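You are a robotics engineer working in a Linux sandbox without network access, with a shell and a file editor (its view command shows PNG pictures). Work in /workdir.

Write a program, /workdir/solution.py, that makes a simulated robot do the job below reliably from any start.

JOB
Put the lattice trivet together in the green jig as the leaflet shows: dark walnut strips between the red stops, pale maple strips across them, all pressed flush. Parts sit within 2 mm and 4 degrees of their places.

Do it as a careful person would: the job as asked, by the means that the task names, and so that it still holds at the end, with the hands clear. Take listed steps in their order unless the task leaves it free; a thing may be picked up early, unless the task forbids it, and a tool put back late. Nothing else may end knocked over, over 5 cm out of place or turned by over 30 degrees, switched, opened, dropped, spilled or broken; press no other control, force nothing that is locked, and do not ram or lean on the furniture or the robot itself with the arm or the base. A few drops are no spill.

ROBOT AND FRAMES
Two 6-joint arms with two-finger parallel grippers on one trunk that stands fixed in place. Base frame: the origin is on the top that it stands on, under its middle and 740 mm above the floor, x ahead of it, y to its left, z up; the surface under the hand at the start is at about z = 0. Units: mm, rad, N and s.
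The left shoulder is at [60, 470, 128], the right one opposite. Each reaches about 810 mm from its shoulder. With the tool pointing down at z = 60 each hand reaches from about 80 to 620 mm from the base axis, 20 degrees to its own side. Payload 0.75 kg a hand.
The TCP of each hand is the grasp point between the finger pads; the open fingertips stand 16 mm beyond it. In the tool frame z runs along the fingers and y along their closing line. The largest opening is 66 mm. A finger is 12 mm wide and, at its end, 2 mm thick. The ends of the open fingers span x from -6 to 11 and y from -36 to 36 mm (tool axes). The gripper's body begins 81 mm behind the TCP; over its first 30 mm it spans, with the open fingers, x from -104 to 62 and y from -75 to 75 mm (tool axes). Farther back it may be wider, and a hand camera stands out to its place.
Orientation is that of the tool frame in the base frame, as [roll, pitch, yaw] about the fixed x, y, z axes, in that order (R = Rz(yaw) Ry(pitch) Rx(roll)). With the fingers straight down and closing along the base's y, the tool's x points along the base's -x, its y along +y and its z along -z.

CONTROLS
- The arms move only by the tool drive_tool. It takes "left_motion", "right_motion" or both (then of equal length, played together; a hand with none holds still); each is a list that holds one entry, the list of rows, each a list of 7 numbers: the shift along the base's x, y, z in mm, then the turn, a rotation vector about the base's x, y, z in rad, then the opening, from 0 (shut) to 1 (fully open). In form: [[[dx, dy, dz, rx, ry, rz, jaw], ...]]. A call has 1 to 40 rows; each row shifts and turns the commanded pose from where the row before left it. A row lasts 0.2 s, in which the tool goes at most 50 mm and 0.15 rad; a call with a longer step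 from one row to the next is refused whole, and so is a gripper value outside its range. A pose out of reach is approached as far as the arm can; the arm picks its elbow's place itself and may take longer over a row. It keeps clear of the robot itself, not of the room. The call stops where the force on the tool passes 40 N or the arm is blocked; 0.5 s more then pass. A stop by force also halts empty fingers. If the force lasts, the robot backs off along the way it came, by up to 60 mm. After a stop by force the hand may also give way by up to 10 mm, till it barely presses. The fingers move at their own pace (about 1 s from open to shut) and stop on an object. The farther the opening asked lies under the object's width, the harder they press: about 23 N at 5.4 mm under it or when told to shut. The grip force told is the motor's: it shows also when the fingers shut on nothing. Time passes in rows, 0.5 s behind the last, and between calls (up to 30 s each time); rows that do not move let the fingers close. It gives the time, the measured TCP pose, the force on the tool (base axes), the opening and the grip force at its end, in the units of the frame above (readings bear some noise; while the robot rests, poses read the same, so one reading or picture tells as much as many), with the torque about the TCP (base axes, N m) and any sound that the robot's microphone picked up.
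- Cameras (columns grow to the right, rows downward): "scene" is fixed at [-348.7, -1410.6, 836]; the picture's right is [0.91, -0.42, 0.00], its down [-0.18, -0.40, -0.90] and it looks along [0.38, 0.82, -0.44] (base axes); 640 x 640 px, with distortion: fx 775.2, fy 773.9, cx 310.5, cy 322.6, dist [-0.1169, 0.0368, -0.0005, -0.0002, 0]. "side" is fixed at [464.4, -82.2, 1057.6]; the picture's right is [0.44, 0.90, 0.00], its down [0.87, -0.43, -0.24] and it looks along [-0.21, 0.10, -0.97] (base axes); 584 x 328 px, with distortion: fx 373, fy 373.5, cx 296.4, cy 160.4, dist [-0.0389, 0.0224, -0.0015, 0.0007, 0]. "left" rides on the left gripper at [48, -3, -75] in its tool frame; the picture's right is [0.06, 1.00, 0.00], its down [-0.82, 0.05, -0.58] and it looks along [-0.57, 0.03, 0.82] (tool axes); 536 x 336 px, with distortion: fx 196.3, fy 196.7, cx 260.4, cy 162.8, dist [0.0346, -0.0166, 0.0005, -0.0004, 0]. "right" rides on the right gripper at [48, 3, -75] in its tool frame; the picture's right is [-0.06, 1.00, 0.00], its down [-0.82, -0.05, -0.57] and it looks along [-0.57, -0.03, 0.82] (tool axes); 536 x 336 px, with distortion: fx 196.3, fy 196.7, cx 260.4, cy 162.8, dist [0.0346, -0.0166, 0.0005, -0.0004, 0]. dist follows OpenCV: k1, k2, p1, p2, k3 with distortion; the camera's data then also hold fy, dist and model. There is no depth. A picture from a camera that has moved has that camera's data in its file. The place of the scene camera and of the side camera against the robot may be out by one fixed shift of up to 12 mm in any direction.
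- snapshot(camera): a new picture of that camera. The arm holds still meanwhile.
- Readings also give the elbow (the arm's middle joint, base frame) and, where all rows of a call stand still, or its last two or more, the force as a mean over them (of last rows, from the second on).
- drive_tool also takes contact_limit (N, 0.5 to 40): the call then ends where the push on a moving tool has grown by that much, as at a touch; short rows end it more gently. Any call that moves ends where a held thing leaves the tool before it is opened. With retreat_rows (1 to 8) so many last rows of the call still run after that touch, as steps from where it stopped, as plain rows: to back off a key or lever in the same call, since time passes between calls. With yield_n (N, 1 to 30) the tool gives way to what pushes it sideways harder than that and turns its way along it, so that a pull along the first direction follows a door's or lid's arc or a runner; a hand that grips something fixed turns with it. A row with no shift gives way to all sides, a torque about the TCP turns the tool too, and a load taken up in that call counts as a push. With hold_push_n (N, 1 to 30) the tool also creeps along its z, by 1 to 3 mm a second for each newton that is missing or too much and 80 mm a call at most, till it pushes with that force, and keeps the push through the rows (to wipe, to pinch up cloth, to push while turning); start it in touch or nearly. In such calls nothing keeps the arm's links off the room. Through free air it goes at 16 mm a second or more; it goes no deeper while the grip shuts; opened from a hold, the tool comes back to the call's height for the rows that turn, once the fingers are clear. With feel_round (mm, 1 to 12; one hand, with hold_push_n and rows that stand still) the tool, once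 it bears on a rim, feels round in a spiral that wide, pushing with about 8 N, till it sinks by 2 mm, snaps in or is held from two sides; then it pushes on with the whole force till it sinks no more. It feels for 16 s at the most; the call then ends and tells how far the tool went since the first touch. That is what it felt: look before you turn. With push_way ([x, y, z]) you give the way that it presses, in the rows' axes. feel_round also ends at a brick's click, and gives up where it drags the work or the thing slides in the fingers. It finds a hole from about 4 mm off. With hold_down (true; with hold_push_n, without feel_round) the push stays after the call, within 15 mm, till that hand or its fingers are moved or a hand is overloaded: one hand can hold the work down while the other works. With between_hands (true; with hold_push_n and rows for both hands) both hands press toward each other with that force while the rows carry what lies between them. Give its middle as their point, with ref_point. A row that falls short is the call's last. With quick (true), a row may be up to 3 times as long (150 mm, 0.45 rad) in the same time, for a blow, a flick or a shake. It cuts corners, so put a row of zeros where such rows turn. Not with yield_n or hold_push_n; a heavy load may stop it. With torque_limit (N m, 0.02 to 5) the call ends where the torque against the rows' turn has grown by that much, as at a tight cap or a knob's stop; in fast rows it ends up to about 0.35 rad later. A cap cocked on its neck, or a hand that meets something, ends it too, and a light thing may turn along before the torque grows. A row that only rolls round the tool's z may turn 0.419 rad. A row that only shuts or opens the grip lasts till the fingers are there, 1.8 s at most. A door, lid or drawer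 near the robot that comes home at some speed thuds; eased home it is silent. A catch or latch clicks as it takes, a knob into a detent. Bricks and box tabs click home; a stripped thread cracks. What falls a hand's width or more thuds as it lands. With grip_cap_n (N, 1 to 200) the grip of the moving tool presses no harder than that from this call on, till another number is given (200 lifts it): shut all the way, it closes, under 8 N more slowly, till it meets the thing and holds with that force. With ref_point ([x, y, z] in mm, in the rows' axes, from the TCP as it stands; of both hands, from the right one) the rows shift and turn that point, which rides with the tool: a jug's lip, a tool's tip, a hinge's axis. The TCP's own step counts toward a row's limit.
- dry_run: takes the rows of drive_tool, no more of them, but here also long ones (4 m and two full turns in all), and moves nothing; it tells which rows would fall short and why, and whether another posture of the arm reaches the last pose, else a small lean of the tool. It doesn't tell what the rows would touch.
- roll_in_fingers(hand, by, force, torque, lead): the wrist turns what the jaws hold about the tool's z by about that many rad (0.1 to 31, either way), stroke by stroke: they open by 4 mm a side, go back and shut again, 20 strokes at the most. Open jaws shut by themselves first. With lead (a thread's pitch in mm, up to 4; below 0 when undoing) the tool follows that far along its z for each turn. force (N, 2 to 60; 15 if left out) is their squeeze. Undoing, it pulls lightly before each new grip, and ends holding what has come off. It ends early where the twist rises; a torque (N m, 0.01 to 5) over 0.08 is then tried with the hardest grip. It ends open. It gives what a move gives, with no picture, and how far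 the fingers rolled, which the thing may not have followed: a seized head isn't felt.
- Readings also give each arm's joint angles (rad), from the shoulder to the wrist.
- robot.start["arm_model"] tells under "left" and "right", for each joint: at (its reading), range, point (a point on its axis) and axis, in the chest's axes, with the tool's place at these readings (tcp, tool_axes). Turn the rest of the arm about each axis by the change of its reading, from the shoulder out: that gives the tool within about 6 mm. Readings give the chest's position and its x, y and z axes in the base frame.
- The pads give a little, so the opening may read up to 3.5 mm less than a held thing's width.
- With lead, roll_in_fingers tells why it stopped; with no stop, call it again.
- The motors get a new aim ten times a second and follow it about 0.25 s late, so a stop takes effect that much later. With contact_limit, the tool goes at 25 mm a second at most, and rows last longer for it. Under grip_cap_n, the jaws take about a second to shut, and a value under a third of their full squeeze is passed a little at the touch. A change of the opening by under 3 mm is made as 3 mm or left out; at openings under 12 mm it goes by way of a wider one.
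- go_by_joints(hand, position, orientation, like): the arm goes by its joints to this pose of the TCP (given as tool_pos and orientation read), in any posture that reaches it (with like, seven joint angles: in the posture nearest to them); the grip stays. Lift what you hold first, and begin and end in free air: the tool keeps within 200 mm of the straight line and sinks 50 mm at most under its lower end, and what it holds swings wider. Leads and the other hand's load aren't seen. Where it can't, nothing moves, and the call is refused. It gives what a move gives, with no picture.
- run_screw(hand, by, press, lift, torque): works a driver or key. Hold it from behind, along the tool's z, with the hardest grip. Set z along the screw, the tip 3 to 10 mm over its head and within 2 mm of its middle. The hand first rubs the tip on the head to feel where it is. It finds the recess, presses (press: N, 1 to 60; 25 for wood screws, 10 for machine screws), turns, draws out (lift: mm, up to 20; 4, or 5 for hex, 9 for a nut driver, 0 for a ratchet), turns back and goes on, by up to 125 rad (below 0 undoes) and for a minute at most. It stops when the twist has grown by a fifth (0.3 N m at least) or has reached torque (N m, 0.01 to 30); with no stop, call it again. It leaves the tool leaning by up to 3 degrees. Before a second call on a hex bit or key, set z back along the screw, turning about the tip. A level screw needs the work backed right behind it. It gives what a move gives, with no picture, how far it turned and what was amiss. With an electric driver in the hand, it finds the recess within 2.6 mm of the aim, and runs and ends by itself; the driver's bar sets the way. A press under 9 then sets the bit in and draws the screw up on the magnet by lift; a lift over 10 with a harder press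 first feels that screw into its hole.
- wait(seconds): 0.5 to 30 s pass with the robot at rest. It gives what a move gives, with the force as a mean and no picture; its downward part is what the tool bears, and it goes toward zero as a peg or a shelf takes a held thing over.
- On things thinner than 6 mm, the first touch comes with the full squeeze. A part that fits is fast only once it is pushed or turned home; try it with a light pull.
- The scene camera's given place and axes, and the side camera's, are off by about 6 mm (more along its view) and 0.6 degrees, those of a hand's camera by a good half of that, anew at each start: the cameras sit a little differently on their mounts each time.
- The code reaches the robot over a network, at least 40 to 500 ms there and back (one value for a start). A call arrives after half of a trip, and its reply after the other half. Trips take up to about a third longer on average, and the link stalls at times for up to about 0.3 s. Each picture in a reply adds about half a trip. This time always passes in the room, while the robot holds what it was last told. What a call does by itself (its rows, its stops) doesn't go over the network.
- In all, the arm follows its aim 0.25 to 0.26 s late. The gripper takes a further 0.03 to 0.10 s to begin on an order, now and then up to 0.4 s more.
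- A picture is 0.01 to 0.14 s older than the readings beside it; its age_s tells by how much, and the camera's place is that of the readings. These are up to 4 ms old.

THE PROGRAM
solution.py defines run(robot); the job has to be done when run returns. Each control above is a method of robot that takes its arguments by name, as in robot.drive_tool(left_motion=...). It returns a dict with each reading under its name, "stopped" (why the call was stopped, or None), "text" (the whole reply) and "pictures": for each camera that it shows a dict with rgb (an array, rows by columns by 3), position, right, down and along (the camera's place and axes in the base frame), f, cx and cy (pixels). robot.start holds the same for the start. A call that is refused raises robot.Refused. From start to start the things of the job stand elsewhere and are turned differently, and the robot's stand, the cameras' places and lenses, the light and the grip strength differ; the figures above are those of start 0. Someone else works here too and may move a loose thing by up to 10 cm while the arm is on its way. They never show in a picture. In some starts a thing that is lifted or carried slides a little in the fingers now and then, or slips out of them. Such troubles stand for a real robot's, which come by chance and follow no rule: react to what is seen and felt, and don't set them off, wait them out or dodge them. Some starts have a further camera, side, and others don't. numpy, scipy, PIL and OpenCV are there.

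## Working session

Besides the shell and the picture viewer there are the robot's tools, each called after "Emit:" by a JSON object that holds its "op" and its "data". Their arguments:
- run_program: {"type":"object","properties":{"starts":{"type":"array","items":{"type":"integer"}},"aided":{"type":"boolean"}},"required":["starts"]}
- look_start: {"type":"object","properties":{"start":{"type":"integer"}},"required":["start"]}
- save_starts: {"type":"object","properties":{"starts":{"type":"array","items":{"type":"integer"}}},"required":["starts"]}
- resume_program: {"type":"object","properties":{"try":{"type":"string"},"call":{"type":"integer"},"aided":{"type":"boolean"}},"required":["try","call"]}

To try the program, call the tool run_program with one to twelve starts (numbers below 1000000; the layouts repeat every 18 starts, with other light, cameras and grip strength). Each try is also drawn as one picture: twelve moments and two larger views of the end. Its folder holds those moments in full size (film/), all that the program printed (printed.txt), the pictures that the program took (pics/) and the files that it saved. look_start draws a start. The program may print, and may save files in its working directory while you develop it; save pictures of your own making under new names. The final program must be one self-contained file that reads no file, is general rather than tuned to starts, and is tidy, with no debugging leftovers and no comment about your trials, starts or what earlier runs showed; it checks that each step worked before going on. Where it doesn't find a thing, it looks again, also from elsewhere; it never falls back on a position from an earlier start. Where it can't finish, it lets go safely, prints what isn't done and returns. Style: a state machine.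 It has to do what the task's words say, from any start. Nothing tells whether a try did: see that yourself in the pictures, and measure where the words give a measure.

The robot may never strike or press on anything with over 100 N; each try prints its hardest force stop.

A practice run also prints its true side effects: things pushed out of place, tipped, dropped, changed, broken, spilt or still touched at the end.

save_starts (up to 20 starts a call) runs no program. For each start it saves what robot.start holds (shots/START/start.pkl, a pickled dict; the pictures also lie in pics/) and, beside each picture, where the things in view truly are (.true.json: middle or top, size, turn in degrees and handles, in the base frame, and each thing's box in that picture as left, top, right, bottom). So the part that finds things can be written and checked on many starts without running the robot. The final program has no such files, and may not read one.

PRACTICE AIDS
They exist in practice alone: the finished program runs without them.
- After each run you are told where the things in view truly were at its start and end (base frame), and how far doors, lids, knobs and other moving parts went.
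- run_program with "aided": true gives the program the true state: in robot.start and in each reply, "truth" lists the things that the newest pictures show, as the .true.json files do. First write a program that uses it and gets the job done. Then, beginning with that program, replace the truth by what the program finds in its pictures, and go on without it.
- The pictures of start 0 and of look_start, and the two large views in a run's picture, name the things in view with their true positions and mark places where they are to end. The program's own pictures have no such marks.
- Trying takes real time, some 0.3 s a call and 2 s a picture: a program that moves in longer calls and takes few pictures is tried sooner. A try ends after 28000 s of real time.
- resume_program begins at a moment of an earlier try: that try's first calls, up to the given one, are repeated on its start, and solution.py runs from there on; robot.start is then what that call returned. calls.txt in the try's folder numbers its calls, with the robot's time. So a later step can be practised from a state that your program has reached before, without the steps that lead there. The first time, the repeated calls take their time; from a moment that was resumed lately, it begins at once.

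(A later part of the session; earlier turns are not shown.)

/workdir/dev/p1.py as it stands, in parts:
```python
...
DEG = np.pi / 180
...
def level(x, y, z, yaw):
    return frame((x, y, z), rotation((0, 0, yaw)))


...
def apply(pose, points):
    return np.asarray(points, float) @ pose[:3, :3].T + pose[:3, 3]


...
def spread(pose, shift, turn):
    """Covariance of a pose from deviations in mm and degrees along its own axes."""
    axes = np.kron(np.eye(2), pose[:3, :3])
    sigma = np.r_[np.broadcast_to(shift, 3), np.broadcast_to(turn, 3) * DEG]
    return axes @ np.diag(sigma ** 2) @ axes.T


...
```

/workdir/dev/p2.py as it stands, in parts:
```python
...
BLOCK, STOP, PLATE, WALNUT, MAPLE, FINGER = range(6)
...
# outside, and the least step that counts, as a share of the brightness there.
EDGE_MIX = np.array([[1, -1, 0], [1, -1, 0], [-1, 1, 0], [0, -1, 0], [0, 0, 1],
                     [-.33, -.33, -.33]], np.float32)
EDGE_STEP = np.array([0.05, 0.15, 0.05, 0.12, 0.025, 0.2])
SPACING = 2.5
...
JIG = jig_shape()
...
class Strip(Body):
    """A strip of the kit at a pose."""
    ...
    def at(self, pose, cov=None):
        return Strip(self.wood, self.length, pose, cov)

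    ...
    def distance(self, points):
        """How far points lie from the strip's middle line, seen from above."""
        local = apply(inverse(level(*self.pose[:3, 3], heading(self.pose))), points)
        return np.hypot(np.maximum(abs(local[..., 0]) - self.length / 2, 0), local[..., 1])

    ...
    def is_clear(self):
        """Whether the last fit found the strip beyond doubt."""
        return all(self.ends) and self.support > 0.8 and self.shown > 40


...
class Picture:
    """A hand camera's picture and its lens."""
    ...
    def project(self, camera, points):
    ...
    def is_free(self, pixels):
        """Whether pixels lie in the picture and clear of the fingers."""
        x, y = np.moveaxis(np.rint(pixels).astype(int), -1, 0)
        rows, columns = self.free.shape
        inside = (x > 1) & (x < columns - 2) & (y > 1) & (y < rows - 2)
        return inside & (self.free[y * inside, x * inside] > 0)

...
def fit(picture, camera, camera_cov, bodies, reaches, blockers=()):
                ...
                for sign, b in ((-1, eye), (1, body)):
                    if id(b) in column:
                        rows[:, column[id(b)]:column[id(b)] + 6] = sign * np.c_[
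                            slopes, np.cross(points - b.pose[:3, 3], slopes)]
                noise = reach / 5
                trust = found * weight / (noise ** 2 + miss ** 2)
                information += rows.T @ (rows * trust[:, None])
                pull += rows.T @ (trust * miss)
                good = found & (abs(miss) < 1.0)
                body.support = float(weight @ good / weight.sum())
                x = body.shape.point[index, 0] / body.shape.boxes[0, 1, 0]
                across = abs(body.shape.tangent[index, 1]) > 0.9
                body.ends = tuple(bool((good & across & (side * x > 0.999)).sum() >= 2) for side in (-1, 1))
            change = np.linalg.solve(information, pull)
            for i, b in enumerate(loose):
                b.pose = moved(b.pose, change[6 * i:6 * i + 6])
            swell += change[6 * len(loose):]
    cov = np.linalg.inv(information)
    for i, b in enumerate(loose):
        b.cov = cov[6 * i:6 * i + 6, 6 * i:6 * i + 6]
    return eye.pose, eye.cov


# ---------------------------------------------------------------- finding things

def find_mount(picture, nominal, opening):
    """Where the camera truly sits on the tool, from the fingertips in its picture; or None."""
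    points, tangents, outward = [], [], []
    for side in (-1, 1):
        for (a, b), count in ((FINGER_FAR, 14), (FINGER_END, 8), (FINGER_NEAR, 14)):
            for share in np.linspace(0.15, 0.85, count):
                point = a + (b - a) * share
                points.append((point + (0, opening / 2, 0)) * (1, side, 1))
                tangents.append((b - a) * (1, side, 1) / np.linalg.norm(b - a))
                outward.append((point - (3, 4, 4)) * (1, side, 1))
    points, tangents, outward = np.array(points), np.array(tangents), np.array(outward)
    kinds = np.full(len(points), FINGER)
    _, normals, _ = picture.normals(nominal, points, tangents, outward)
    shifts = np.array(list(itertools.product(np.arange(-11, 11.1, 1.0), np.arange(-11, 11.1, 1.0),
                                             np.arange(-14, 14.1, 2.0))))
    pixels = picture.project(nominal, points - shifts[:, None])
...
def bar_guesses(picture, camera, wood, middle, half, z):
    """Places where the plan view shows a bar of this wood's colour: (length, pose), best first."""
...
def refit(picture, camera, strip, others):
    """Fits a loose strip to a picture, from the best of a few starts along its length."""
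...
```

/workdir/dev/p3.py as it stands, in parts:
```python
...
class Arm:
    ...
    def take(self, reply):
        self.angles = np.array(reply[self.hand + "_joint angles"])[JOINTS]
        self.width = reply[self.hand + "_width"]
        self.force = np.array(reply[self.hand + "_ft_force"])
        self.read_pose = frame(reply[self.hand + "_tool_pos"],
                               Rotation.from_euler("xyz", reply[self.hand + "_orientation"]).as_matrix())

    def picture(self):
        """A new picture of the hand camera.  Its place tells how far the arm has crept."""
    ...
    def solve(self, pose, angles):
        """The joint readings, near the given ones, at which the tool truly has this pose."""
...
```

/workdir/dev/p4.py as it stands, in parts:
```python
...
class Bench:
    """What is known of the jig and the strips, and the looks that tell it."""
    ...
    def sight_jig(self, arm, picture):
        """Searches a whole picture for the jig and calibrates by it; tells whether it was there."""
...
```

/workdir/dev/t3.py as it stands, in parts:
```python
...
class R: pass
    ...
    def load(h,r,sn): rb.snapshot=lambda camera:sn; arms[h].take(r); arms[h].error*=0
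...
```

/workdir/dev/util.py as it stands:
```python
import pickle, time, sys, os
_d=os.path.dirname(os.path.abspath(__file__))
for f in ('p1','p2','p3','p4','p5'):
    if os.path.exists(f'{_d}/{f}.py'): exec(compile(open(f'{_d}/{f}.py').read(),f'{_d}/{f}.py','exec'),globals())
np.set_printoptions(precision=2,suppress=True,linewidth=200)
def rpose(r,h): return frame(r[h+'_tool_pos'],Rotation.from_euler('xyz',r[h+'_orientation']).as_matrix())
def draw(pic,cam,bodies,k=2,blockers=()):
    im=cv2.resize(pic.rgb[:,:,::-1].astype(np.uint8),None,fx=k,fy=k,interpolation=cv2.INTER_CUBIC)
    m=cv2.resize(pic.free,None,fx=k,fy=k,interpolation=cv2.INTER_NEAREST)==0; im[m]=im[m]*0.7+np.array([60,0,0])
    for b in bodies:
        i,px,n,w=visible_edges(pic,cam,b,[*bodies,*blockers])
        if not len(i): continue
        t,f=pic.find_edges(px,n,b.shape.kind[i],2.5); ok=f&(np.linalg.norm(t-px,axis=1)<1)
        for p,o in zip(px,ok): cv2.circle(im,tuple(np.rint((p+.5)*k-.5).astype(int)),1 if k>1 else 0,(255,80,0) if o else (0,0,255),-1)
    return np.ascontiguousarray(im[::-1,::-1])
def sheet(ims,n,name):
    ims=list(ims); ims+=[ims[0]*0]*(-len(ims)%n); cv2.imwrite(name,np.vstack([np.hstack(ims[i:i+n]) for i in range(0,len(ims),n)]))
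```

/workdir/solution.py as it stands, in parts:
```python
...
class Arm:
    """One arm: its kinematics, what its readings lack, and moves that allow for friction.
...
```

```bash
cd /workdir/dev; cat >> util.py <<'E'
class DEBUG:
    look=show=staticmethod(lambda *a,**k:None)
E
python t3.py 20 22 26 29
```

```text
jig [274.44 -16.49  12.  ] 0.437310558521316 [array([-0.46,  0.01,  0.52, -0.81,  0.19,  0.87]), array([ 1.45,  1.16, -0.72, -3.99, -0.89,  0.93])]
20 right 1 [ 202.11 -288.74  230.33] err [-0.66  3.94 -1.97  0.28  0.13  0.33] 0.5
     208.0 208.0 [ 5.62  4.01 -1.66] 0.3 pitch -0.5 1.0 176
     208.0 208.0 [ 7.01  3.98 -3.19] 0.8 pitch -0.3 1.0 176
     124.0 124.0 [ 5.35  3.65 -2.78] 0.1 pitch -0.1 1.0 108
20 right 4 [ 231.67 -237.65  207.66] err [-0.4   2.85 -0.5  -0.12  0.15  0.12] 0.45
20 right 5 [  91.34 -165.69  123.53] err [ 4.37 -0.16 -2.77 -0.34 -0.19  0.01] 0.44
     208.0 208.0 [ 6.27  3.48 -2.28] 0.7 pitch 0.2 1.0 176
     124.0 124.0 [ 5.07  4.56 -0.82] -0.1 pitch -0.2 1.0 108
20 right 6 [  84.54 -165.71   63.2 ] err [0. 0. 0. 0. 0. 0.] 0.32
     208.0 208.0 [ 0.98  3.69 -1.82] 0.8 pitch 0.3 1.0 176
20 right 7 [ 214.26 -275.34  126.19] err [ 0.4   2.69 -1.25 -0.06  0.31 -0.18] 0.38
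     208.0 208.0 [ 5.41  3.71 -1.07] 0.2 pitch -0.3 1.0 176
20 right 8 [ 211.25 -278.44   65.37] err [0. 0. 0. 0. 0. 0.] 0.37
     208.0 208.0 [ 4.34  1.2  -0.78] 0.4 pitch -0.0 1.0 176
20 right 9 [ 331.03 -488.54  127.28] err [-1.57  3.81  3.36  0.58  0.09 -0.11] 0.04
     124.0 124.0 [6.29 0.93 0.35] 0.8 pitch 0.1 1.0 108
20 right 10 [ 333.69 -492.46   64.87] err [0. 0. 0. 0. 0. 0.] 0.04
     124.0 124.0 [ 6.41 -3.23 -3.02] 0.8 pitch -0.2 1.0 108
20 left 1 [190.86 255.48 227.98] err [ 0.68  0.34 -0.4  -0.24 -0.33 -0.24] 0.54
     208.0 208.0 [ 2.1   2.66 -2.73] 0.8 pitch -0.2 0.96 190
     208.0 208.0 [ 3.34  3.03 -1.34] 0.6 pitch 0.1 0.95 143
     124.0 124.0 [ 1.57  2.91 -1.53] 0.9 pitch -0.4 0.97 122
     124.0 124.0 [ 2.92  3.1  -2.29] 0.8 pitch -0.3 0.97 125
20 left 4 [223.97 206.51 201.31] err [ 0.65 -0.04  2.52 -0.08  0.24 -0.12] 0.46
     208.0 208.0 [ 1.66  4.58 -0.6 ] 0.3 pitch -0.3 0.84 193
20 left 5 [132.4  132.28 124.33] err [ 0.01 -0.46 -0.72 -0.09 -0.29 -0.04] 0.42
     208.0 208.0 [ 3.06  2.66 -1.43] 0.5 pitch -0.3 0.86 198
     124.0 124.0 [ 2.2   2.21 -0.56] 1.1 pitch -0.3 0.93 123
     208.0 208.0 [ 1.35  1.75 -0.85] 1.0 pitch 0.2 0.99 112
20 left 6 [131.39 131.91  64.32] err [-0.05 -1.17  2.8  -0.4  -0.37 -0.11] 0.1
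     208.0 208.0 [1.99 2.68 1.71] 0.4 pitch 0.1 0.81 198
20 left 7 [214.33 250.   121.16] err [0. 0. 0. 0. 0. 0.] 0.38
20 left 8 [213.69 250.59  61.97] err [0. 0. 0. 0. 0. 0.] 0.25
20 left 9 [278.05 328.51 117.22] err [0. 0. 0. 0. 0. 0.] 0.29
     124.0 124.0 [-1.11  5.66 -3.03] 0.7 pitch -0.5 0.89 126
20 left 10 [280.63 327.13  61.15] err [0. 0. 0. 0. 0. 0.] 0.14
     124.0 124.0 [-1.18  5.58 -2.16] 0.6 pitch -0.8 0.87 126
jig [ 368.03 -171.35   12.  ] -0.6009830631989018 [array([-0.08, -0.79,  1.26,  1.34, -1.35, -0.1 ]), array([-1.1 , -0.53,  0.75,  2.61,  0.31, -0.54])]
22 right 1 [ 289.9  -433.73  230.94] err [-0.16 -2.44 -0.04  0.24  0.2  -0.12] 0.44
     208.0 208.0 [-5.26 -1.72 -1.49] -0.6 pitch -0.4 1.0 176
     208.0 208.0 [-6.06 -0.9  -1.47] -1.1 pitch -0.3 0.99 167
     208.0 208.0 [-4.21  0.13 -2.68] -0.3 pitch 0.0 0.96 162
     124.0 124.0 [-5.48 -1.23 -0.69] -1.0 pitch -0.2 1.0 108
22 right 4 [ 317.75 -386.73  200.93] err [-1.58 -1.19  1.07 -0.02  0.31 -0.12] 0.49
     208.0 208.0 [-5.9  -2.03 -0.6 ] -0.7 pitch -0.3 1.0 176
     208.0 208.0 [-6.6  -1.39 -0.5 ] -1.2 pitch -0.2 1.0 124
     124.0 124.0 [-5.28 -1.35 -0.83] -1.2 pitch -0.1 1.0 108
22 right 5 [ 239.12 -315.69  121.3 ] err [-1.55  0.67  0.38  0.17 -0.33 -0.  ] 0.43
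     208.0 208.0 [-4.73  0.04 -1.82] -0.4 pitch 0.2 1.0 176
     124.0 124.0 [-7.03 -0.22  0.39] -1.3 pitch 0.1 1.0 108
22 right 6 [ 240.68 -315.95   61.84] err [ 0.55  0.96 -0.42  0.26 -0.13  0.09] 0.08
     208.0 208.0 [-3.97  0.19 -2.29] -0.3 pitch 0.4 1.0 176
     208.0 208.0 [ 25.29 -48.42   2.97] 5.2 pitch 1.0 0.83 97
22 right 7 [ 319.57 -431.74  120.9 ] err [-1.76 -1.69 -0.2  -0.02  0.53 -0.13] 0.38
     208.0 208.0 [-6.2  -1.9  -0.85] -0.7 pitch -0.2 1.0 176
     208.0 208.0 [-6.79 -1.46 -1.33] -1.2 pitch -0.1 1.0 146
     124.0 124.0 [-5.73 -1.03 -1.15] -1.2 pitch -0.2 0.98 108
22 right 8 [ 325.21 -431.52   63.8 ] err [0. 0. 0. 0. 0. 0.] 0.33
     208.0 208.0 [-4.71 -0.65 -0.47] -0.5 pitch 0.2 1.0 176
     208.0 208.0 [-5.16 -0.03 -0.46] -1.0 pitch 0.2 1.0 80
22 right 9 [ 335.55 -606.3   119.36] err [0. 0. 0. 0. 0. 0.] 0.34
     124.0 124.0 [-4.15  1.04 -0.41] -0.2 pitch 0.0 1.0 108
22 right 10 [ 337.68 -609.19   61.88] err [0. 0. 0. 0. 0. 0.] 0.34
     124.0 124.0 [-5.02  0.5  -0.7 ] -0.3 pitch 0.4 1.0 108
22 left 1 [290.88 104.06 234.72] err [ 0.12  1.86 -0.47 -0.15 -0.31 -0.18] 0.55
     208.0 208.0 [ 0.67 -1.41 -1.26] -0.1 pitch -0.3 0.95 199
     124.0 124.0 [-0.6  -1.98 -0.72] -1.2 pitch -0.2 0.99 123
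     208.0 208.0 [-0.45 -1.03 -0.67] -1.1 pitch 0.1 0.97 146
     124.0 124.0 [ 0.82 -0.65 -1.95] -0.3 pitch 0.2 0.97 125
22 left 4 [321.69  53.5  207.24] err [ 0.86  0.55  2.87  0.27  0.23 -0.06] 0.43
     208.0 208.0 [0.22 0.62 0.69] -0.3 pitch -0.1 0.82 196
     208.0 208.0 [0.13 0.29 1.61] -0.4 pitch 0.1 1.0 196
     124.0 124.0 [-0.3 -0.7 -0.3] -1.3 pitch -0.2 1.0 132
22 left 5 [254.15 -12.2  128.96] err [-0.04  0.18  0.45 -0.21 -0.07 -0.1 ] 0.27
     208.0 208.0 [-0.42 -1.   -0.96] -1.0 pitch -0.3 0.86 198
22 left 6 [254.56 -11.63  67.35] err [-0.09  0.98  0.24 -0.65 -0.5  -0.27] 0.41
     208.0 208.0 [ 0.24 -0.15 -0.52] -1.2 pitch 0.1 0.84 198
22 left 7 [284.43  97.18 120.65] err [ 1.62 -2.33  0.59 -0.21  0.06  0.14] 0.35
     208.0 208.0 [ 0.33 -2.17 -1.09] -0.1 pitch -0.6 0.89 189
22 left 8 [283.28 100.19  68.65] err [0. 0. 0. 0. 0. 0.] 0.21
22 left 9 [220.28 172.19 124.22] err [0. 0. 0. 0. 0. 0.] 0.34
     124.0 124.0 [-1.74  1.43 -3.04] -0.4 pitch -0.4 0.96 126
     208.0 208.0 [-2.39  0.91 -1.77] -0.3 pitch -0.4 0.87 184
22 left 10 [220.32 173.01  68.04] err [0. 0. 0. 0. 0. 0.] 0.25
     124.0 124.0 [-1.72  2.22 -2.18] -0.2 pitch -0.7 0.87 126
     124.0 208.0 [30.25  3.3   2.38] -0.5 pitch -0.0 0.9 98
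jig [368.99  28.79  12.  ] -0.15293362778833117 [array([ 1.79,  1.07, -0.94, -4.45,  0.37,  3.98]), array([ 0.1 , -0.02,  0.1 , -0.85,  1.04, -2.96])]
26 right 1 [ 295.76 -237.28  230.22] err [-0.44 -0.71 -2.41  0.05 -0.02 -0.06] 0.51
     208.0 208.0 [-2.74 -0.57 -1.91] -0.7 pitch -0.4 1.0 176
     208.0 208.0 [-2.5  -0.61 -2.14] -0.1 pitch -0.4 1.0 176
     124.0 124.0 [-2.54 -1.32 -1.09] -0.4 pitch -0.3 1.0 108
     208.0 208.0 [-2.03 -1.01 -1.85] 0.2 pitch -0.3 0.99 97
     124.0 124.0 [ 13.83 -22.37   0.87] -1.8 pitch -0.0 0.81 108
     124.0 124.0 [-2.9   0.14 -1.39] -0.6 pitch -0.3 1.0 79
26 right 4 [ 323.21 -188.32  206.98] err [-0.28  0.29  0.78 -0.12  0.2  -0.08] 0.43
     124.0 124.0 [-2.85 -1.69 -0.43] -0.6 pitch -0.1 1.0 108
26 right 5 [ 277.67 -134.97  124.73] err [ 0.11  0.37 -0.91  0.25 -0.17  0.17] 0.14
     208.0 208.0 [-2.05 -1.02 -2.2 ] -0.1 pitch 0.2 1.0 176
     124.0 124.0 [-3.22 -0.85 -0.2 ] -0.6 pitch 0.0 1.0 108
     208.0 208.0 [-2.84 -0.34 -1.28] -1.0 pitch -0.1 1.0 118
     208.0 208.0 [-2.98  0.4  -0.55] -0.5 pitch -0.1 1.0 72
26 right 6 [ 277.81 -132.7    63.71] err [ 0.21  1.19 -0.87  0.35 -0.04  0.08] 0.27
     208.0 208.0 [-1.87 -0.75 -2.35] -0.2 pitch 0.5 1.0 176
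26 right 7 [ 289.28 -229.71  119.24] err [ 0.12  1.67 -2.37  0.3   0.02 -0.01] 0.16
     208.0 208.0 [-3.17  0.18 -2.22] -0.9 pitch -0.2 1.0 176
     208.0 208.0 [-3.33  0.35 -2.05] -0.4 pitch -0.4 1.0 176
     124.0 124.0 [-3.06 -0.86 -1.56] -0.3 pitch -0.5 1.0 108
     124.0 124.0 [ -0.17 -21.58  -0.63] -1.9 pitch -0.2 0.82 108
     208.0 208.0 [-2.04 -0.45 -1.78] 0.1 pitch -0.3 1.0 92
26 right 8 [ 288.68 -231.94   65.92] err [0. 0. 0. 0. 0. 0.] 0.34
     208.0 208.0 [-3.27 -2.12  0.15] -0.8 pitch 0.2 1.0 176
     208.0 208.0 [-3.14 -2.13  0.03] -0.3 pitch 0.2 1.0 106
26 right 9 [ 326.33 -330.52  123.54] err [0. 0. 0. 0. 0. 0.] 0.36
     124.0 124.0 [-3.08 -0.87  0.14] -0.7 pitch 0.1 1.0 108
26 right 10 [ 327.32 -332.47   66.74] err [0. 0. 0. 0. 0. 0.] 0.35
     124.0 124.0 [-3.51 -1.73 -0.28] -0.7 pitch 0.2 1.0 108
26 left 1 [300.03 314.   225.49] err [-2.01 -1.08 -2.37 -0.37 -0.01 -0.11] 0.49
     208.0 208.0 [-1.29 -2.26 -1.78] -0.6 pitch -0.5 1.0 197
     124.0 124.0 [-1.76 -3.33 -1.22] -0.6 pitch -0.5 1.0 121
26 left 4 [329.68 260.24 205.11] err [-3.24 -0.91  0.32  0.02  0.09 -0.08] 0.48
     208.0 208.0 [-1.77 -1.21 -0.28] -0.3 pitch -0.3 0.99 191
26 left 5 [303.65 210.19 123.13] err [-1.    0.04  0.63 -0.03  0.58 -0.16] 0.29
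     124.0 124.0 [-1.03 -0.94 -0.91] -0.3 pitch -0.4 0.94 121
26 left 6 [300.63 207.15  59.19] err [-2.85 -0.72 -1.97 -0.33 -0.55  0.61] 0.3
26 left 7 [224.16 283.46 120.24] err [-1.61 -2.09 -1.78  0.18  0.11 -0.05] 0.32
     208.0 208.0 [-2.39 -3.14  0.41] -0.4 pitch -0.6 0.96 178
26 left 8 [222.73 284.99  63.13] err [0. 0. 0. 0. 0. 0.] 0.22
26 left 9 [422.98 411.7  119.51] err [0. 0. 0. 0. 0. 0.] 0.36
     124.0 124.0 [ 2.5   1.11 -2.61] -0.7 pitch -0.3 1.0 126
26 left 10 [424.55 409.09  60.64] err [0. 0. 0. 0. 0. 0.] 0.14
     124.0 124.0 [ 2.12  0.04 -3.22] -0.7 pitch -0.7 0.99 126
jig [320.04 -72.92  12.  ] 0.07639204938147987 [array([ 0.54, -0.21, -0.03, -0.17, -1.9 , -0.07]), array([ 1.  ,  0.4 , -0.09, -3.43,  0.61, -0.61])]
29 right 1 [ 247.27 -345.32  231.72] err [ 0.03  0.37 -1.67  0.27 -0.07  0.01] 0.46
     208.0 208.0 [ 0.71 -1.73 -2.72] -0.5 pitch -0.4 1.0 176
     124.0 124.0 [-0.23 -1.86 -2.76] -0.3 pitch -0.0 1.0 108
     208.0 208.0 [-0.53 -2.24 -1.77] 0.2 pitch -0.4 1.0 107
29 right 4 [ 276.91 -296.71  207.53] err [-0.21  1.23  1.24  0.02 -0.16  0.12] 0.48
     208.0 208.0 [11.77 23.12  1.79] 0.1 pitch -0.4 0.81 154
29 right 5 [ 263.7  -241.91  126.56] err [ 0.1   0.21  0.72 -0.15 -0.28 -0.1 ] 0.38
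     208.0 208.0 [-0.7  -2.67 -0.68] -0.1 pitch -0.0 1.0 176
29 right 6 [ 261.37 -242.09   64.29] err [-0.31  0.92  0.43 -0.09 -0.44 -0.21] 0.37
     208.0 208.0 [-0.64 -2.64 -1.16] -0.3 pitch 0.6 1.0 176
29 right 7 [ 158.77 -343.54  127.07] err [ 0.87  0.15  1.06 -0.12 -0.08  0.06] 0.11
     208.0 208.0 [-0.23 -2.44 -0.33] -0.0 pitch -0.3 1.0 176
     208.0 208.0 [ 0.2  -2.59 -0.25] -0.5 pitch -0.2 1.0 176
     124.0 124.0 [-0.28 -2.43 -0.64] -0.4 pitch 0.1 0.92 90
29 right 8 [ 382.56 -503.2   120.61] err [0. 0. 0. 0. 0. 0.] 0.04
     124.0 124.0 [-2.87 -4.31 -2.83] 0.5 pitch -0.4 1.0 108
29 right 9 [ 386.4  -501.93   62.36] err [0. 0. 0. 0. 0. 0.] 0.05
     124.0 124.0 [-2.4  -3.36 -3.39] 0.5 pitch -0.0 1.0 108
29 right 10 [ 259.53 -192.02  142.65] err [ 0.25 -0.01 -0.79  0.09 -0.34 -0.06] 0.4
29 left 1 [240.16 198.16 231.64] err [-2.22  1.62 -1.53  0.07  0.1  -0.07] 0.55
     208.0 208.0 [-0.85 -3.21 -0.5 ] -0.0 pitch -0.3 0.97 191
     208.0 208.0 [-0.41 -2.46 -1.02] -0.4 pitch -0.2 0.99 156
     124.0 124.0 [-0.5  -2.69 -0.77] 0.2 pitch -0.1 0.97 125
     124.0 124.0 [-0.58 -3.22 -1.45] 0.1 pitch -0.3 0.97 121
29 left 4 [270.04 147.   204.09] err [-1.85  1.54  1.51  0.43  0.35  0.06] 0.45
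     208.0 208.0 [-1.05 -2.23  0.78] -0.1 pitch -0.3 0.97 171
29 left 5 [234.29  84.72 125.61] err [-1.58  0.39 -0.44  0.03 -0.11 -0.11] 0.14
     208.0 208.0 [-0.42 -2.75 -0.42] -0.4 pitch -0.6 0.86 198
     208.0 208.0 [-0.03 -3.48 -1.32] -0.2 pitch 0.1 1.0 134
     124.0 124.0 [-0.25 -3.36 -0.94] 0.3 pitch -0.5 0.98 113
29 left 6 [234.58  85.34  66.05] err [-1.37  0.34  1.13  0.06 -0.03 -0.73] 0.38
29 left 7 [221.95 184.81 121.46] err [-3.35 -0.64 -0.57  0.19  0.24 -0.06] 0.37
     124.0 124.0 [-1.08 -3.43 -0.4 ] 0.4 pitch -0.4 1.0 121
     208.0 208.0 [-2.09 -3.86  0.03] 0.2 pitch -0.6 0.98 178
29 left 8 [225.72 185.86  65.78] err [0. 0. 0. 0. 0. 0.] 0.26
29 left 9 [372.49 301.95 124.62] err [0. 0. 0. 0. 0. 0.] 0.36
     124.0 124.0 [ 5.65 -5.29  0.96] 0.1 pitch 0.0 0.97 126
29 left 10 [375.98 301.26  69.02] err [0. 0. 0. 0. 0. 0.] 0.29
     124.0 124.0 [ 5.45 -3.62  1.45] 0.3 pitch -0.3 0.99 126
```

```bash
cd /workdir/dev; cat > t8.py <<'E'
from util import *
class R: pass
ims=[]
for s,i in ((20,6),(20,8),(22,8),(26,6),(26,8),(29,6)):
    log=pickle.load(open(f'../runs/005_start{s}/log.pkl','rb'))
    st=log[0][1]; rb=R(); rb.start=st; a=Arm(rb,'left'); a.mount=find_mount(Picture(st['pictures']['left']),a.read_mount,a.width)
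    e=[e for e in log if e[0]=='snap' and e[1]=='left'][i-1]; a.take(e[2]); rb.snapshot=lambda camera:e[3]; p=a.picture(); cam=a.pose@a.mount
    best=None
    for L,pose in bar_guesses(p,cam,WALNUT,a.pose[:3,3]-40*a.pose[:3,0],160,9)[:4]:
        b=refit(p,cam,Strip(WALNUT,L,pose,spread(pose,(8,5,5),(3,3,3))),[])
        print(s,i,L,b.support,b.ends,b.shown)
        if best is None or b.support>best.support: best=b
    im=draw(p,cam,[best],k=3); ims.append(im[100:,660:990])
sheet(ims,6,'../tmp/a.png')
E
python t8.py
```

```text
20 6 208.0 0.8054797226875261 (True, True) 198
20 6 208.0 0.8054514139792865 (True, True) 198
20 6 124.0 0.7492804416756225 (True, True) 116
20 6 208.0 0.8125236703430921 (True, True) 198
20 8 208.0 0.6705382761836979 (True, True) 184
20 8 208.0 0.6747111284813282 (True, True) 184
20 8 124.0 0.7174827774908507 (True, True) 122
20 8 124.0 0.6727843820514487 (True, True) 121
22 8 208.0 0.2791342814194279 (True, True) 160
22 8 208.0 0.31832267210607496 (False, False) 78
22 8 208.0 0.3487893048674944 (False, False) 77
22 8 208.0 0.3407658216799199 (False, False) 76
26 6 208.0 0.7826421435043747 (True, True) 198
26 6 208.0 0.7824336472236559 (True, True) 198
26 6 124.0 0.7192787622494078 (True, True) 126
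26 6 124.0 0.7347739503925086 (True, True) 126
26 8 208.0 0.6764689485603465 (True, True) 198
26 8 208.0 0.677668802236298 (True, True) 198
26 8 124.0 0.33950405540306045 (True, True) 116
26 8 208.0 0.6046399942026853 (False, True) 181
29 6 208.0 0.7643412886622689 (True, True) 198
29 6 208.0 0.7609474296306316 (True, True) 198
29 6 124.0 0.7190017361006655 (True, True) 126
29 6 124.0 0.7398823083092518 (True, True) 116
```

View /workdir/tmp/a.png

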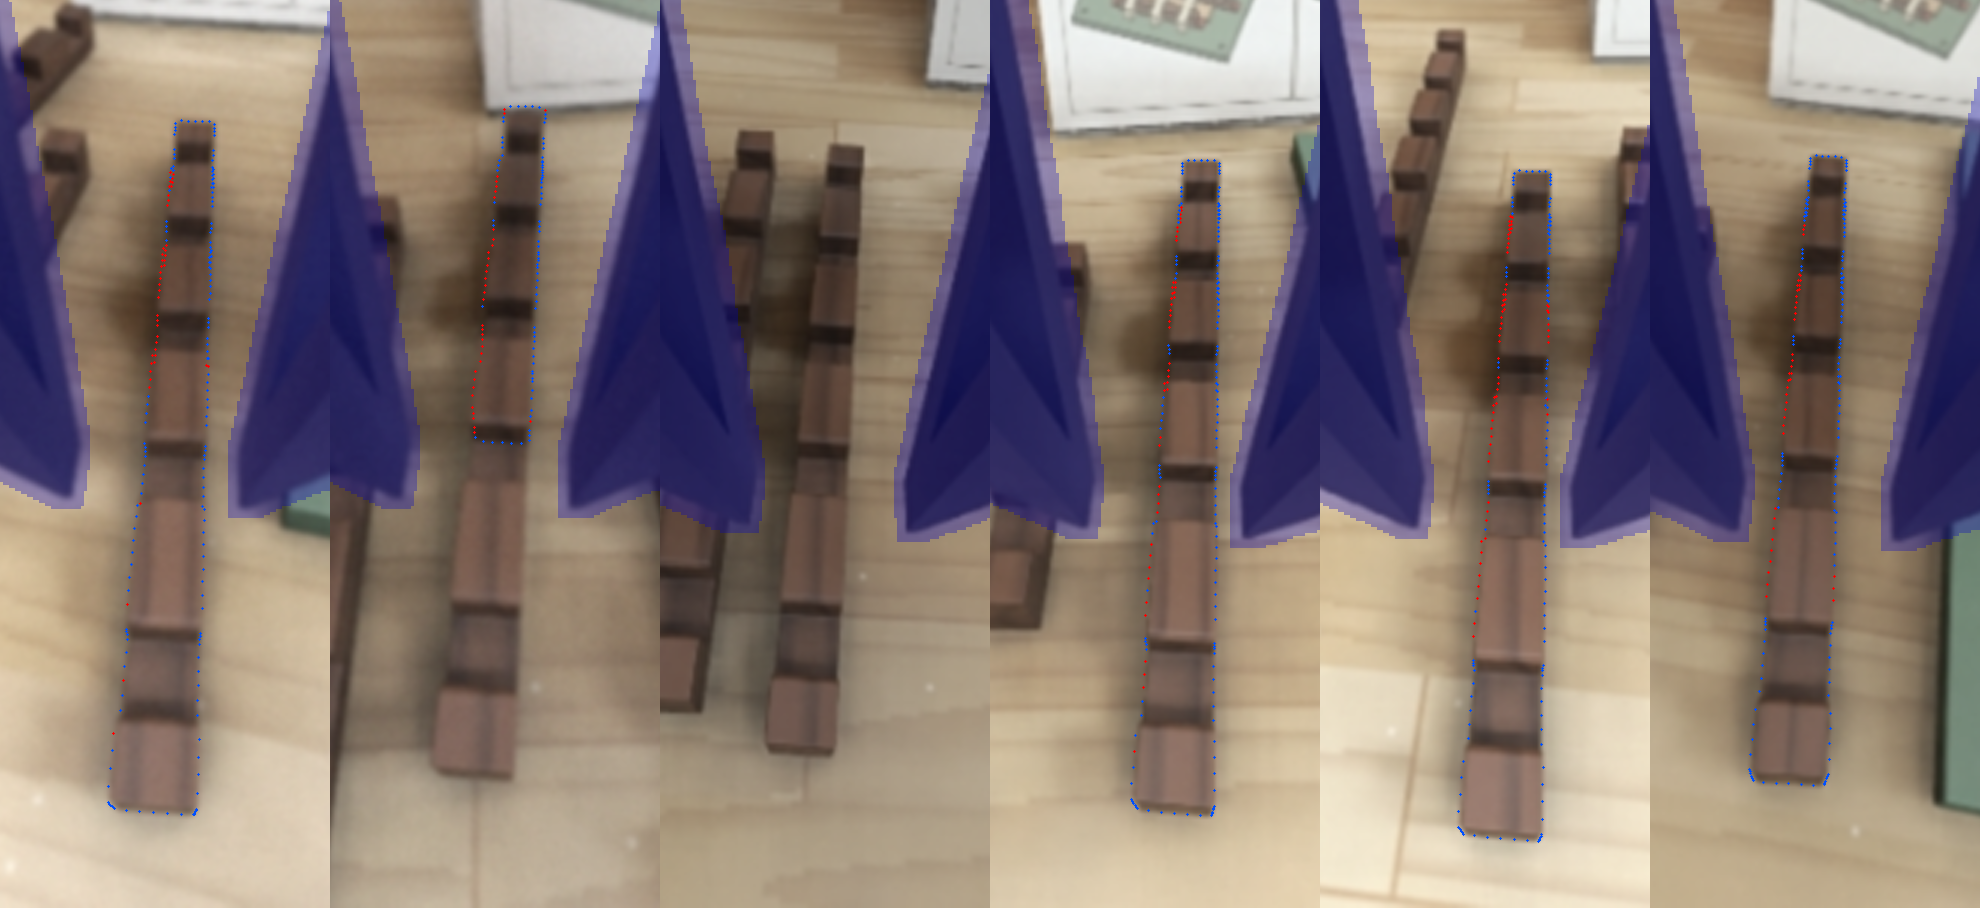

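```bash
cd /workdir/dev; cat > t9.py <<'E'
from util import *
import util
class R: pass
cases=[]
for s in (20,22,26,29):
    log=pickle.load(open(f'../runs/005_start{s}/log.pkl','rb'))
    st=log[0][1]; rb=R(); rb.start=st; arms={h:Arm(rb,h) for h in('left','right')}; B=Bench(list(arms.values()))
    th=list({(t['name'],tuple(t['centre'])):t for t in st['truth'] if 'strip' in t['name']}.values())
    for h,a in arms.items(): a.mount=find_mount(Picture(st['pictures'][h]),a.read_mount,a.width)
    S=[];cnt={'left':0,'right':0}
    for e in log:
        if e[0]=='snap': cnt[e[1]]+=1; S.append((cnt[e[1]],*e[1:]))
    def load(h,r,sn): rb.snapshot=lambda camera:sn; arms[h].take(r); arms[h].error*=0
    for i,h,r,sn in S:
        if i in (1,4,11,12,13,14,15,16,17): load(h,r,sn); B.sight_jig(arms[h],arms[h].picture())
    for i,h,r,sn in S:
        if i not in (5,6,7,8,9,10): continue
        load(h,r,sn); a=arms[h]; p,cam=B.look(a); T=a.pose
        L=[Strip(WALNUT if 'walnut' in t['name'] else MAPLE,t['size'][0],level(*t['centre'],t['yaw']*DEG)) for t in th]
        c=min(L,key=lambda s:s.distance(T[:3,3]))
        if c.distance(T[:3,3])<20: cases.append((s,i,p,cam,c,[o for o in L if o is not c]))
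pickle.dump(cases,open('cases.pkl','wb'))
E
python t9.py; cat > t10.py <<'E'
from util import *
import util
cases=pickle.load(open('cases.pkl','rb'))
for wood,mixes in ((WALNUT,[((0,-1,0),.12),((0,-1,0),.06),((.6,-1,.4),.02),((.6,-1.2,.4),.04),((.6,-1.4,.4),.05),((.6,-1.7,.4),.06),((.3,-1,.4),.04),((.5,-1,.2),.04),((.2,-1,.6),.03)]),):
  for mix,step in mixes:
    EDGE_MIX[wood]=mix; EDGE_STEP[wood]=step; S=[];Z=[]
    for s,i,p,cam,c,O in cases:
        if c.wood!=wood: continue
        b=refit(p,cam,c.at(c.pose,spread(c.pose,(5,5,3),(1,1,2))),O); S.append(b.support*(1 if all(b.ends) else -1)); Z.append(b.pose[2,3]-9)
    print(mix,step,np.round(S,2),'mean',np.mean(np.abs(S)).round(3),'z',np.mean(Z).round(2),np.std(Z).round(2))
E
python t10.py
```

```text
(0, -1, 0) 0.12 [0.86 0.81 0.7  0.67 0.89 0.87 0.86 0.83 0.69 0.66 0.96 0.88 0.79 0.78 0.75 0.68 1.   0.99 0.85 0.75 0.77 0.74 0.97 0.99] mean 0.822 z -0.6 1.4
(0, -1, 0) 0.06 [0.92 0.87 0.75 0.72 0.96 0.94 0.89 0.87 0.77 0.71 1.   0.94 0.95 0.85 0.85 0.83 1.   0.99 0.9  0.88 0.84 0.8  0.99 1.  ] mean 0.884 z -0.63 1.46
(0.6, -1, 0.4) 0.02 [0.82 0.8  0.75 0.67 0.92 0.85 0.88 0.84 0.85 0.79 0.94 0.85 0.96 0.88 0.93 0.9  1.   0.92 0.88 0.83 0.86 0.83 0.98 0.91] mean 0.868 z -1.59 1.27
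(0.6, -1.2, 0.4) 0.04 [0.96 0.88 0.84 0.77 0.99 0.96 0.93 0.85 0.88 0.73 1.   0.95 0.95 0.91 0.92 0.85 1.   0.98 0.95 0.86 0.9  0.77 1.   1.  ] mean 0.909 z -0.64 1.35
(0.6, -1.4, 0.4) 0.05 [0.97 0.88 0.85 0.76 0.99 0.96 0.92 0.88 0.83 0.71 1.   0.95 0.94 0.89 0.92 0.84 1.   0.99 0.98 0.88 0.89 0.81 1.   1.  ] mean 0.911 z -0.57 1.37
(0.6, -1.7, 0.4) 0.06 [0.96 0.88 0.83 0.79 0.97 0.97 0.91 0.88 0.85 0.77 1.   0.95 0.95 0.89 0.92 0.85 1.   0.99 0.98 0.91 0.89 0.81 1.   1.  ] mean 0.915 z -0.57 1.43
(0.3, -1, 0.4) 0.04 [0.92 0.87 0.76 0.7  0.97 0.93 0.9  0.87 0.75 0.67 1.   0.95 0.9  0.86 0.87 0.8  1.   0.99 0.96 0.84 0.83 0.77 0.99 1.  ] mean 0.879 z -0.58 1.35
(0.5, -1, 0.2) 0.04 [0.95 0.88 0.81 0.74 0.99 0.96 0.92 0.87 0.81 0.7  1.   0.95 0.91 0.87 0.91 0.83 1.   0.99 0.95 0.84 0.88 0.76 1.   1.  ] mean 0.897 z -0.52 1.38
(0.2, -1, 0.6) 0.03 [0.92 0.89 0.79 0.74 0.96 0.93 0.9  0.88 0.74 0.68 1.   0.96 0.9  0.87 0.88 0.8  1.   0.98 0.98 0.88 0.83 0.8  0.99 1.  ] mean 0.887 z -0.7 1.34
```

```bash
cd /workdir/dev; python - <<'E'
s=open('p2.py').read()
s=s.replace("[-1, 1, 0], [0, -1, 0], [0, 0, 1],","[-1, 1, 0], [.6, -1.5, .4], [0, 0, 1],").replace("EDGE_STEP = np.array([0.05, 0.15, 0.05, 0.12, 0.025, 0.2])","EDGE_STEP = np.array([0.05, 0.15, 0.05, 0.045, 0.025, 0.2])")
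old=s[s.index("                good = found & (abs(miss) < 1.0)"):s.index("            change = np.linalg.solve(information, pull)")]
s=s.replace(old,"")
s=s.replace("""        b.cov = cov[6 * i:6 * i + 6, 6 * i:6 * i + 6]
    return eye.pose, eye.cov
""","""        b.cov = cov[6 * i:6 * i + 6, 6 * i:6 * i + 6]
    for body, index, target, normals, weight, found in edges:
        miss = ((target - picture.project(eye.pose, apply(body.pose, body.shape.point[index]))) * normals).sum(1)
        good = found & (abs(miss - swell[body.shape.kind[index]]) < 1.3)
        body.support = float(weight @ good / weight.sum())
        if body.shape is not JIG and good.any():
            body.ends = ends_shown(picture, body.shape, index[good], target[good], normals[good])
    return eye.pose, eye.cov


def ends_shown(picture, shape, index, pixels, normals):
    \"\"\"For each end of a strip: whether its edge was found, with another colour beyond it.\"\"\"
    kind = shape.kind[0]
    probes = pixels[:, None] + np.array([-2.0, 3.0, 6.0])[:, None] * normals[:, None]
    colours = picture.colours(probes)
    tone = colours @ EDGE_MIX[kind]
    plain = np.median(tone[:, 0]) - tone[:, 1:].max(1) > EDGE_STEP[kind] * colours.mean()
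    plain &= picture.is_free(probes[:, 1]) & (abs(shape.tangent[index, 1]) > 0.9)
    x = shape.point[index, 0] / shape.boxes[0, 1, 0]
    return tuple(bool((plain & (side * x > 0.999)).sum() >= 2) for side in (-1, 1))
""")
s=s.replace("return all(self.ends) and self.support > 0.8 and self.shown > 40","return all(self.ends) and self.support > (0.88 if self.wood == MAPLE else 0.72) and self.shown > 40")
open('p2.py','w').write(s)
E
cat > t10.py <<'E'
from util import *
cases=pickle.load(open('cases.pkl','rb'))
for wood in (WALNUT,MAPLE):
    S=[];Z=[]
    for s,i,p,cam,c,O in cases:
        if c.wood!=wood: continue
        b=refit(p,cam,c.at(c.pose,spread(c.pose,(5,5,3),(1,1,2))),O); S.append(b.support*(1 if all(b.ends) else -1)); Z.append(b.pose[2,3]-9)
        if not b.is_clear(): print(s,i,b.ends,b.support)
    print(np.round(S,2),'mean',np.mean(np.abs(S)).round(3),'z',np.mean(Z).round(2),np.std(Z).round(2))
E
python t10.py; python t3.py 20 22 26 29 | awk '/^2/{printf "\n%s %s %s:",$1,$2,$3} /^  /{gsub(/[\[\]]/,""); if($1!=$2||$3*$3+$4*$4>150) printf " FALSE(%s)",$0; else printf " %s",$1}'
```

```text
[0.98 0.9  0.87 0.84 0.99 0.98 0.93 0.89 0.91 0.81 1.   0.98 0.96 0.94 0.93 0.87 1.   1.   0.99 0.91 0.91 0.83 1.   1.  ] mean 0.934 z -0.6 1.42
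[1. 1. 1. 1. 1. 1. 1. 1. 1. 1. 1. 1. 1. 1. 1. 1. 1. 1. 1. 1. 1. 1. 1.] mean 1.0 z -1.57 1.08

20 right 1: 208.0 208.0 124.0
20 right 4:
20 right 5: 208.0 124.0
20 right 6: 208.0
20 right 7: 208.0
20 right 8: 208.0
20 right 9: 124.0
20 right 10: 124.0
20 left 1: 208.0 208.0 208.0 124.0 124.0
20 left 4: 208.0
20 left 5: 208.0 124.0 208.0
20 left 6: FALSE(     208.0 208.0 17.11  5.58 -4.97 0.5 pitch -0.8 0.89 198)
20 left 7: 208.0
20 left 8: 208.0
20 left 9: 124.0
20 left 10: 124.0
22 right 1: 208.0 208.0 208.0 124.0
22 right 4: 208.0 208.0 124.0
22 right 5: 208.0 124.0
22 right 6: 208.0
22 right 7: 208.0 208.0 124.0
22 right 8: 208.0 208.0
22 right 9: 124.0
22 right 10: 124.0
22 left 1: 208.0 208.0 124.0 208.0 124.0
22 left 4: 208.0 124.0
22 left 5: 208.0
22 left 6: 208.0
22 left 7: 208.0 208.0
22 left 8: 208.0
22 left 9: 124.0 208.0 208.0
22 left 10: 124.0
26 right 1: 208.0 208.0 124.0 208.0
26 right 4: 124.0
26 right 5: 208.0 124.0 208.0 208.0
26 right 6: 208.0
26 right 7: 208.0 208.0 124.0 208.0
26 right 8: 208.0 208.0
26 right 9: 124.0
26 right 10: 124.0
26 left 1: 208.0 124.0
26 left 4: 208.0 124.0
26 left 5: 208.0 124.0
26 left 6: 208.0
26 left 7: 208.0 FALSE(     208.0 124.0 39.62 -3.9  -0.62 -0.2 pitch -1.3 0.73 178) 208.0
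26 left 8:
26 left 9: 124.0
26 left 10: 124.0
29 right 1: 208.0 124.0 208.0
29 right 4:
29 right 5: 208.0
29 right 6: 208.0
29 right 7: 208.0 208.0 124.0
29 right 8: 124.0
29 right 9: 124.0
29 right 10:
29 left 1: 208.0 208.0 208.0 124.0 124.0
29 left 4: 208.0 124.0
29 left 5: 208.0 208.0 124.0
29 left 6: 208.0
29 left 7: 208.0 208.0 124.0 208.0
29 left 8: 208.0
29 left 9: 124.0
29 left 10: 124.0
```

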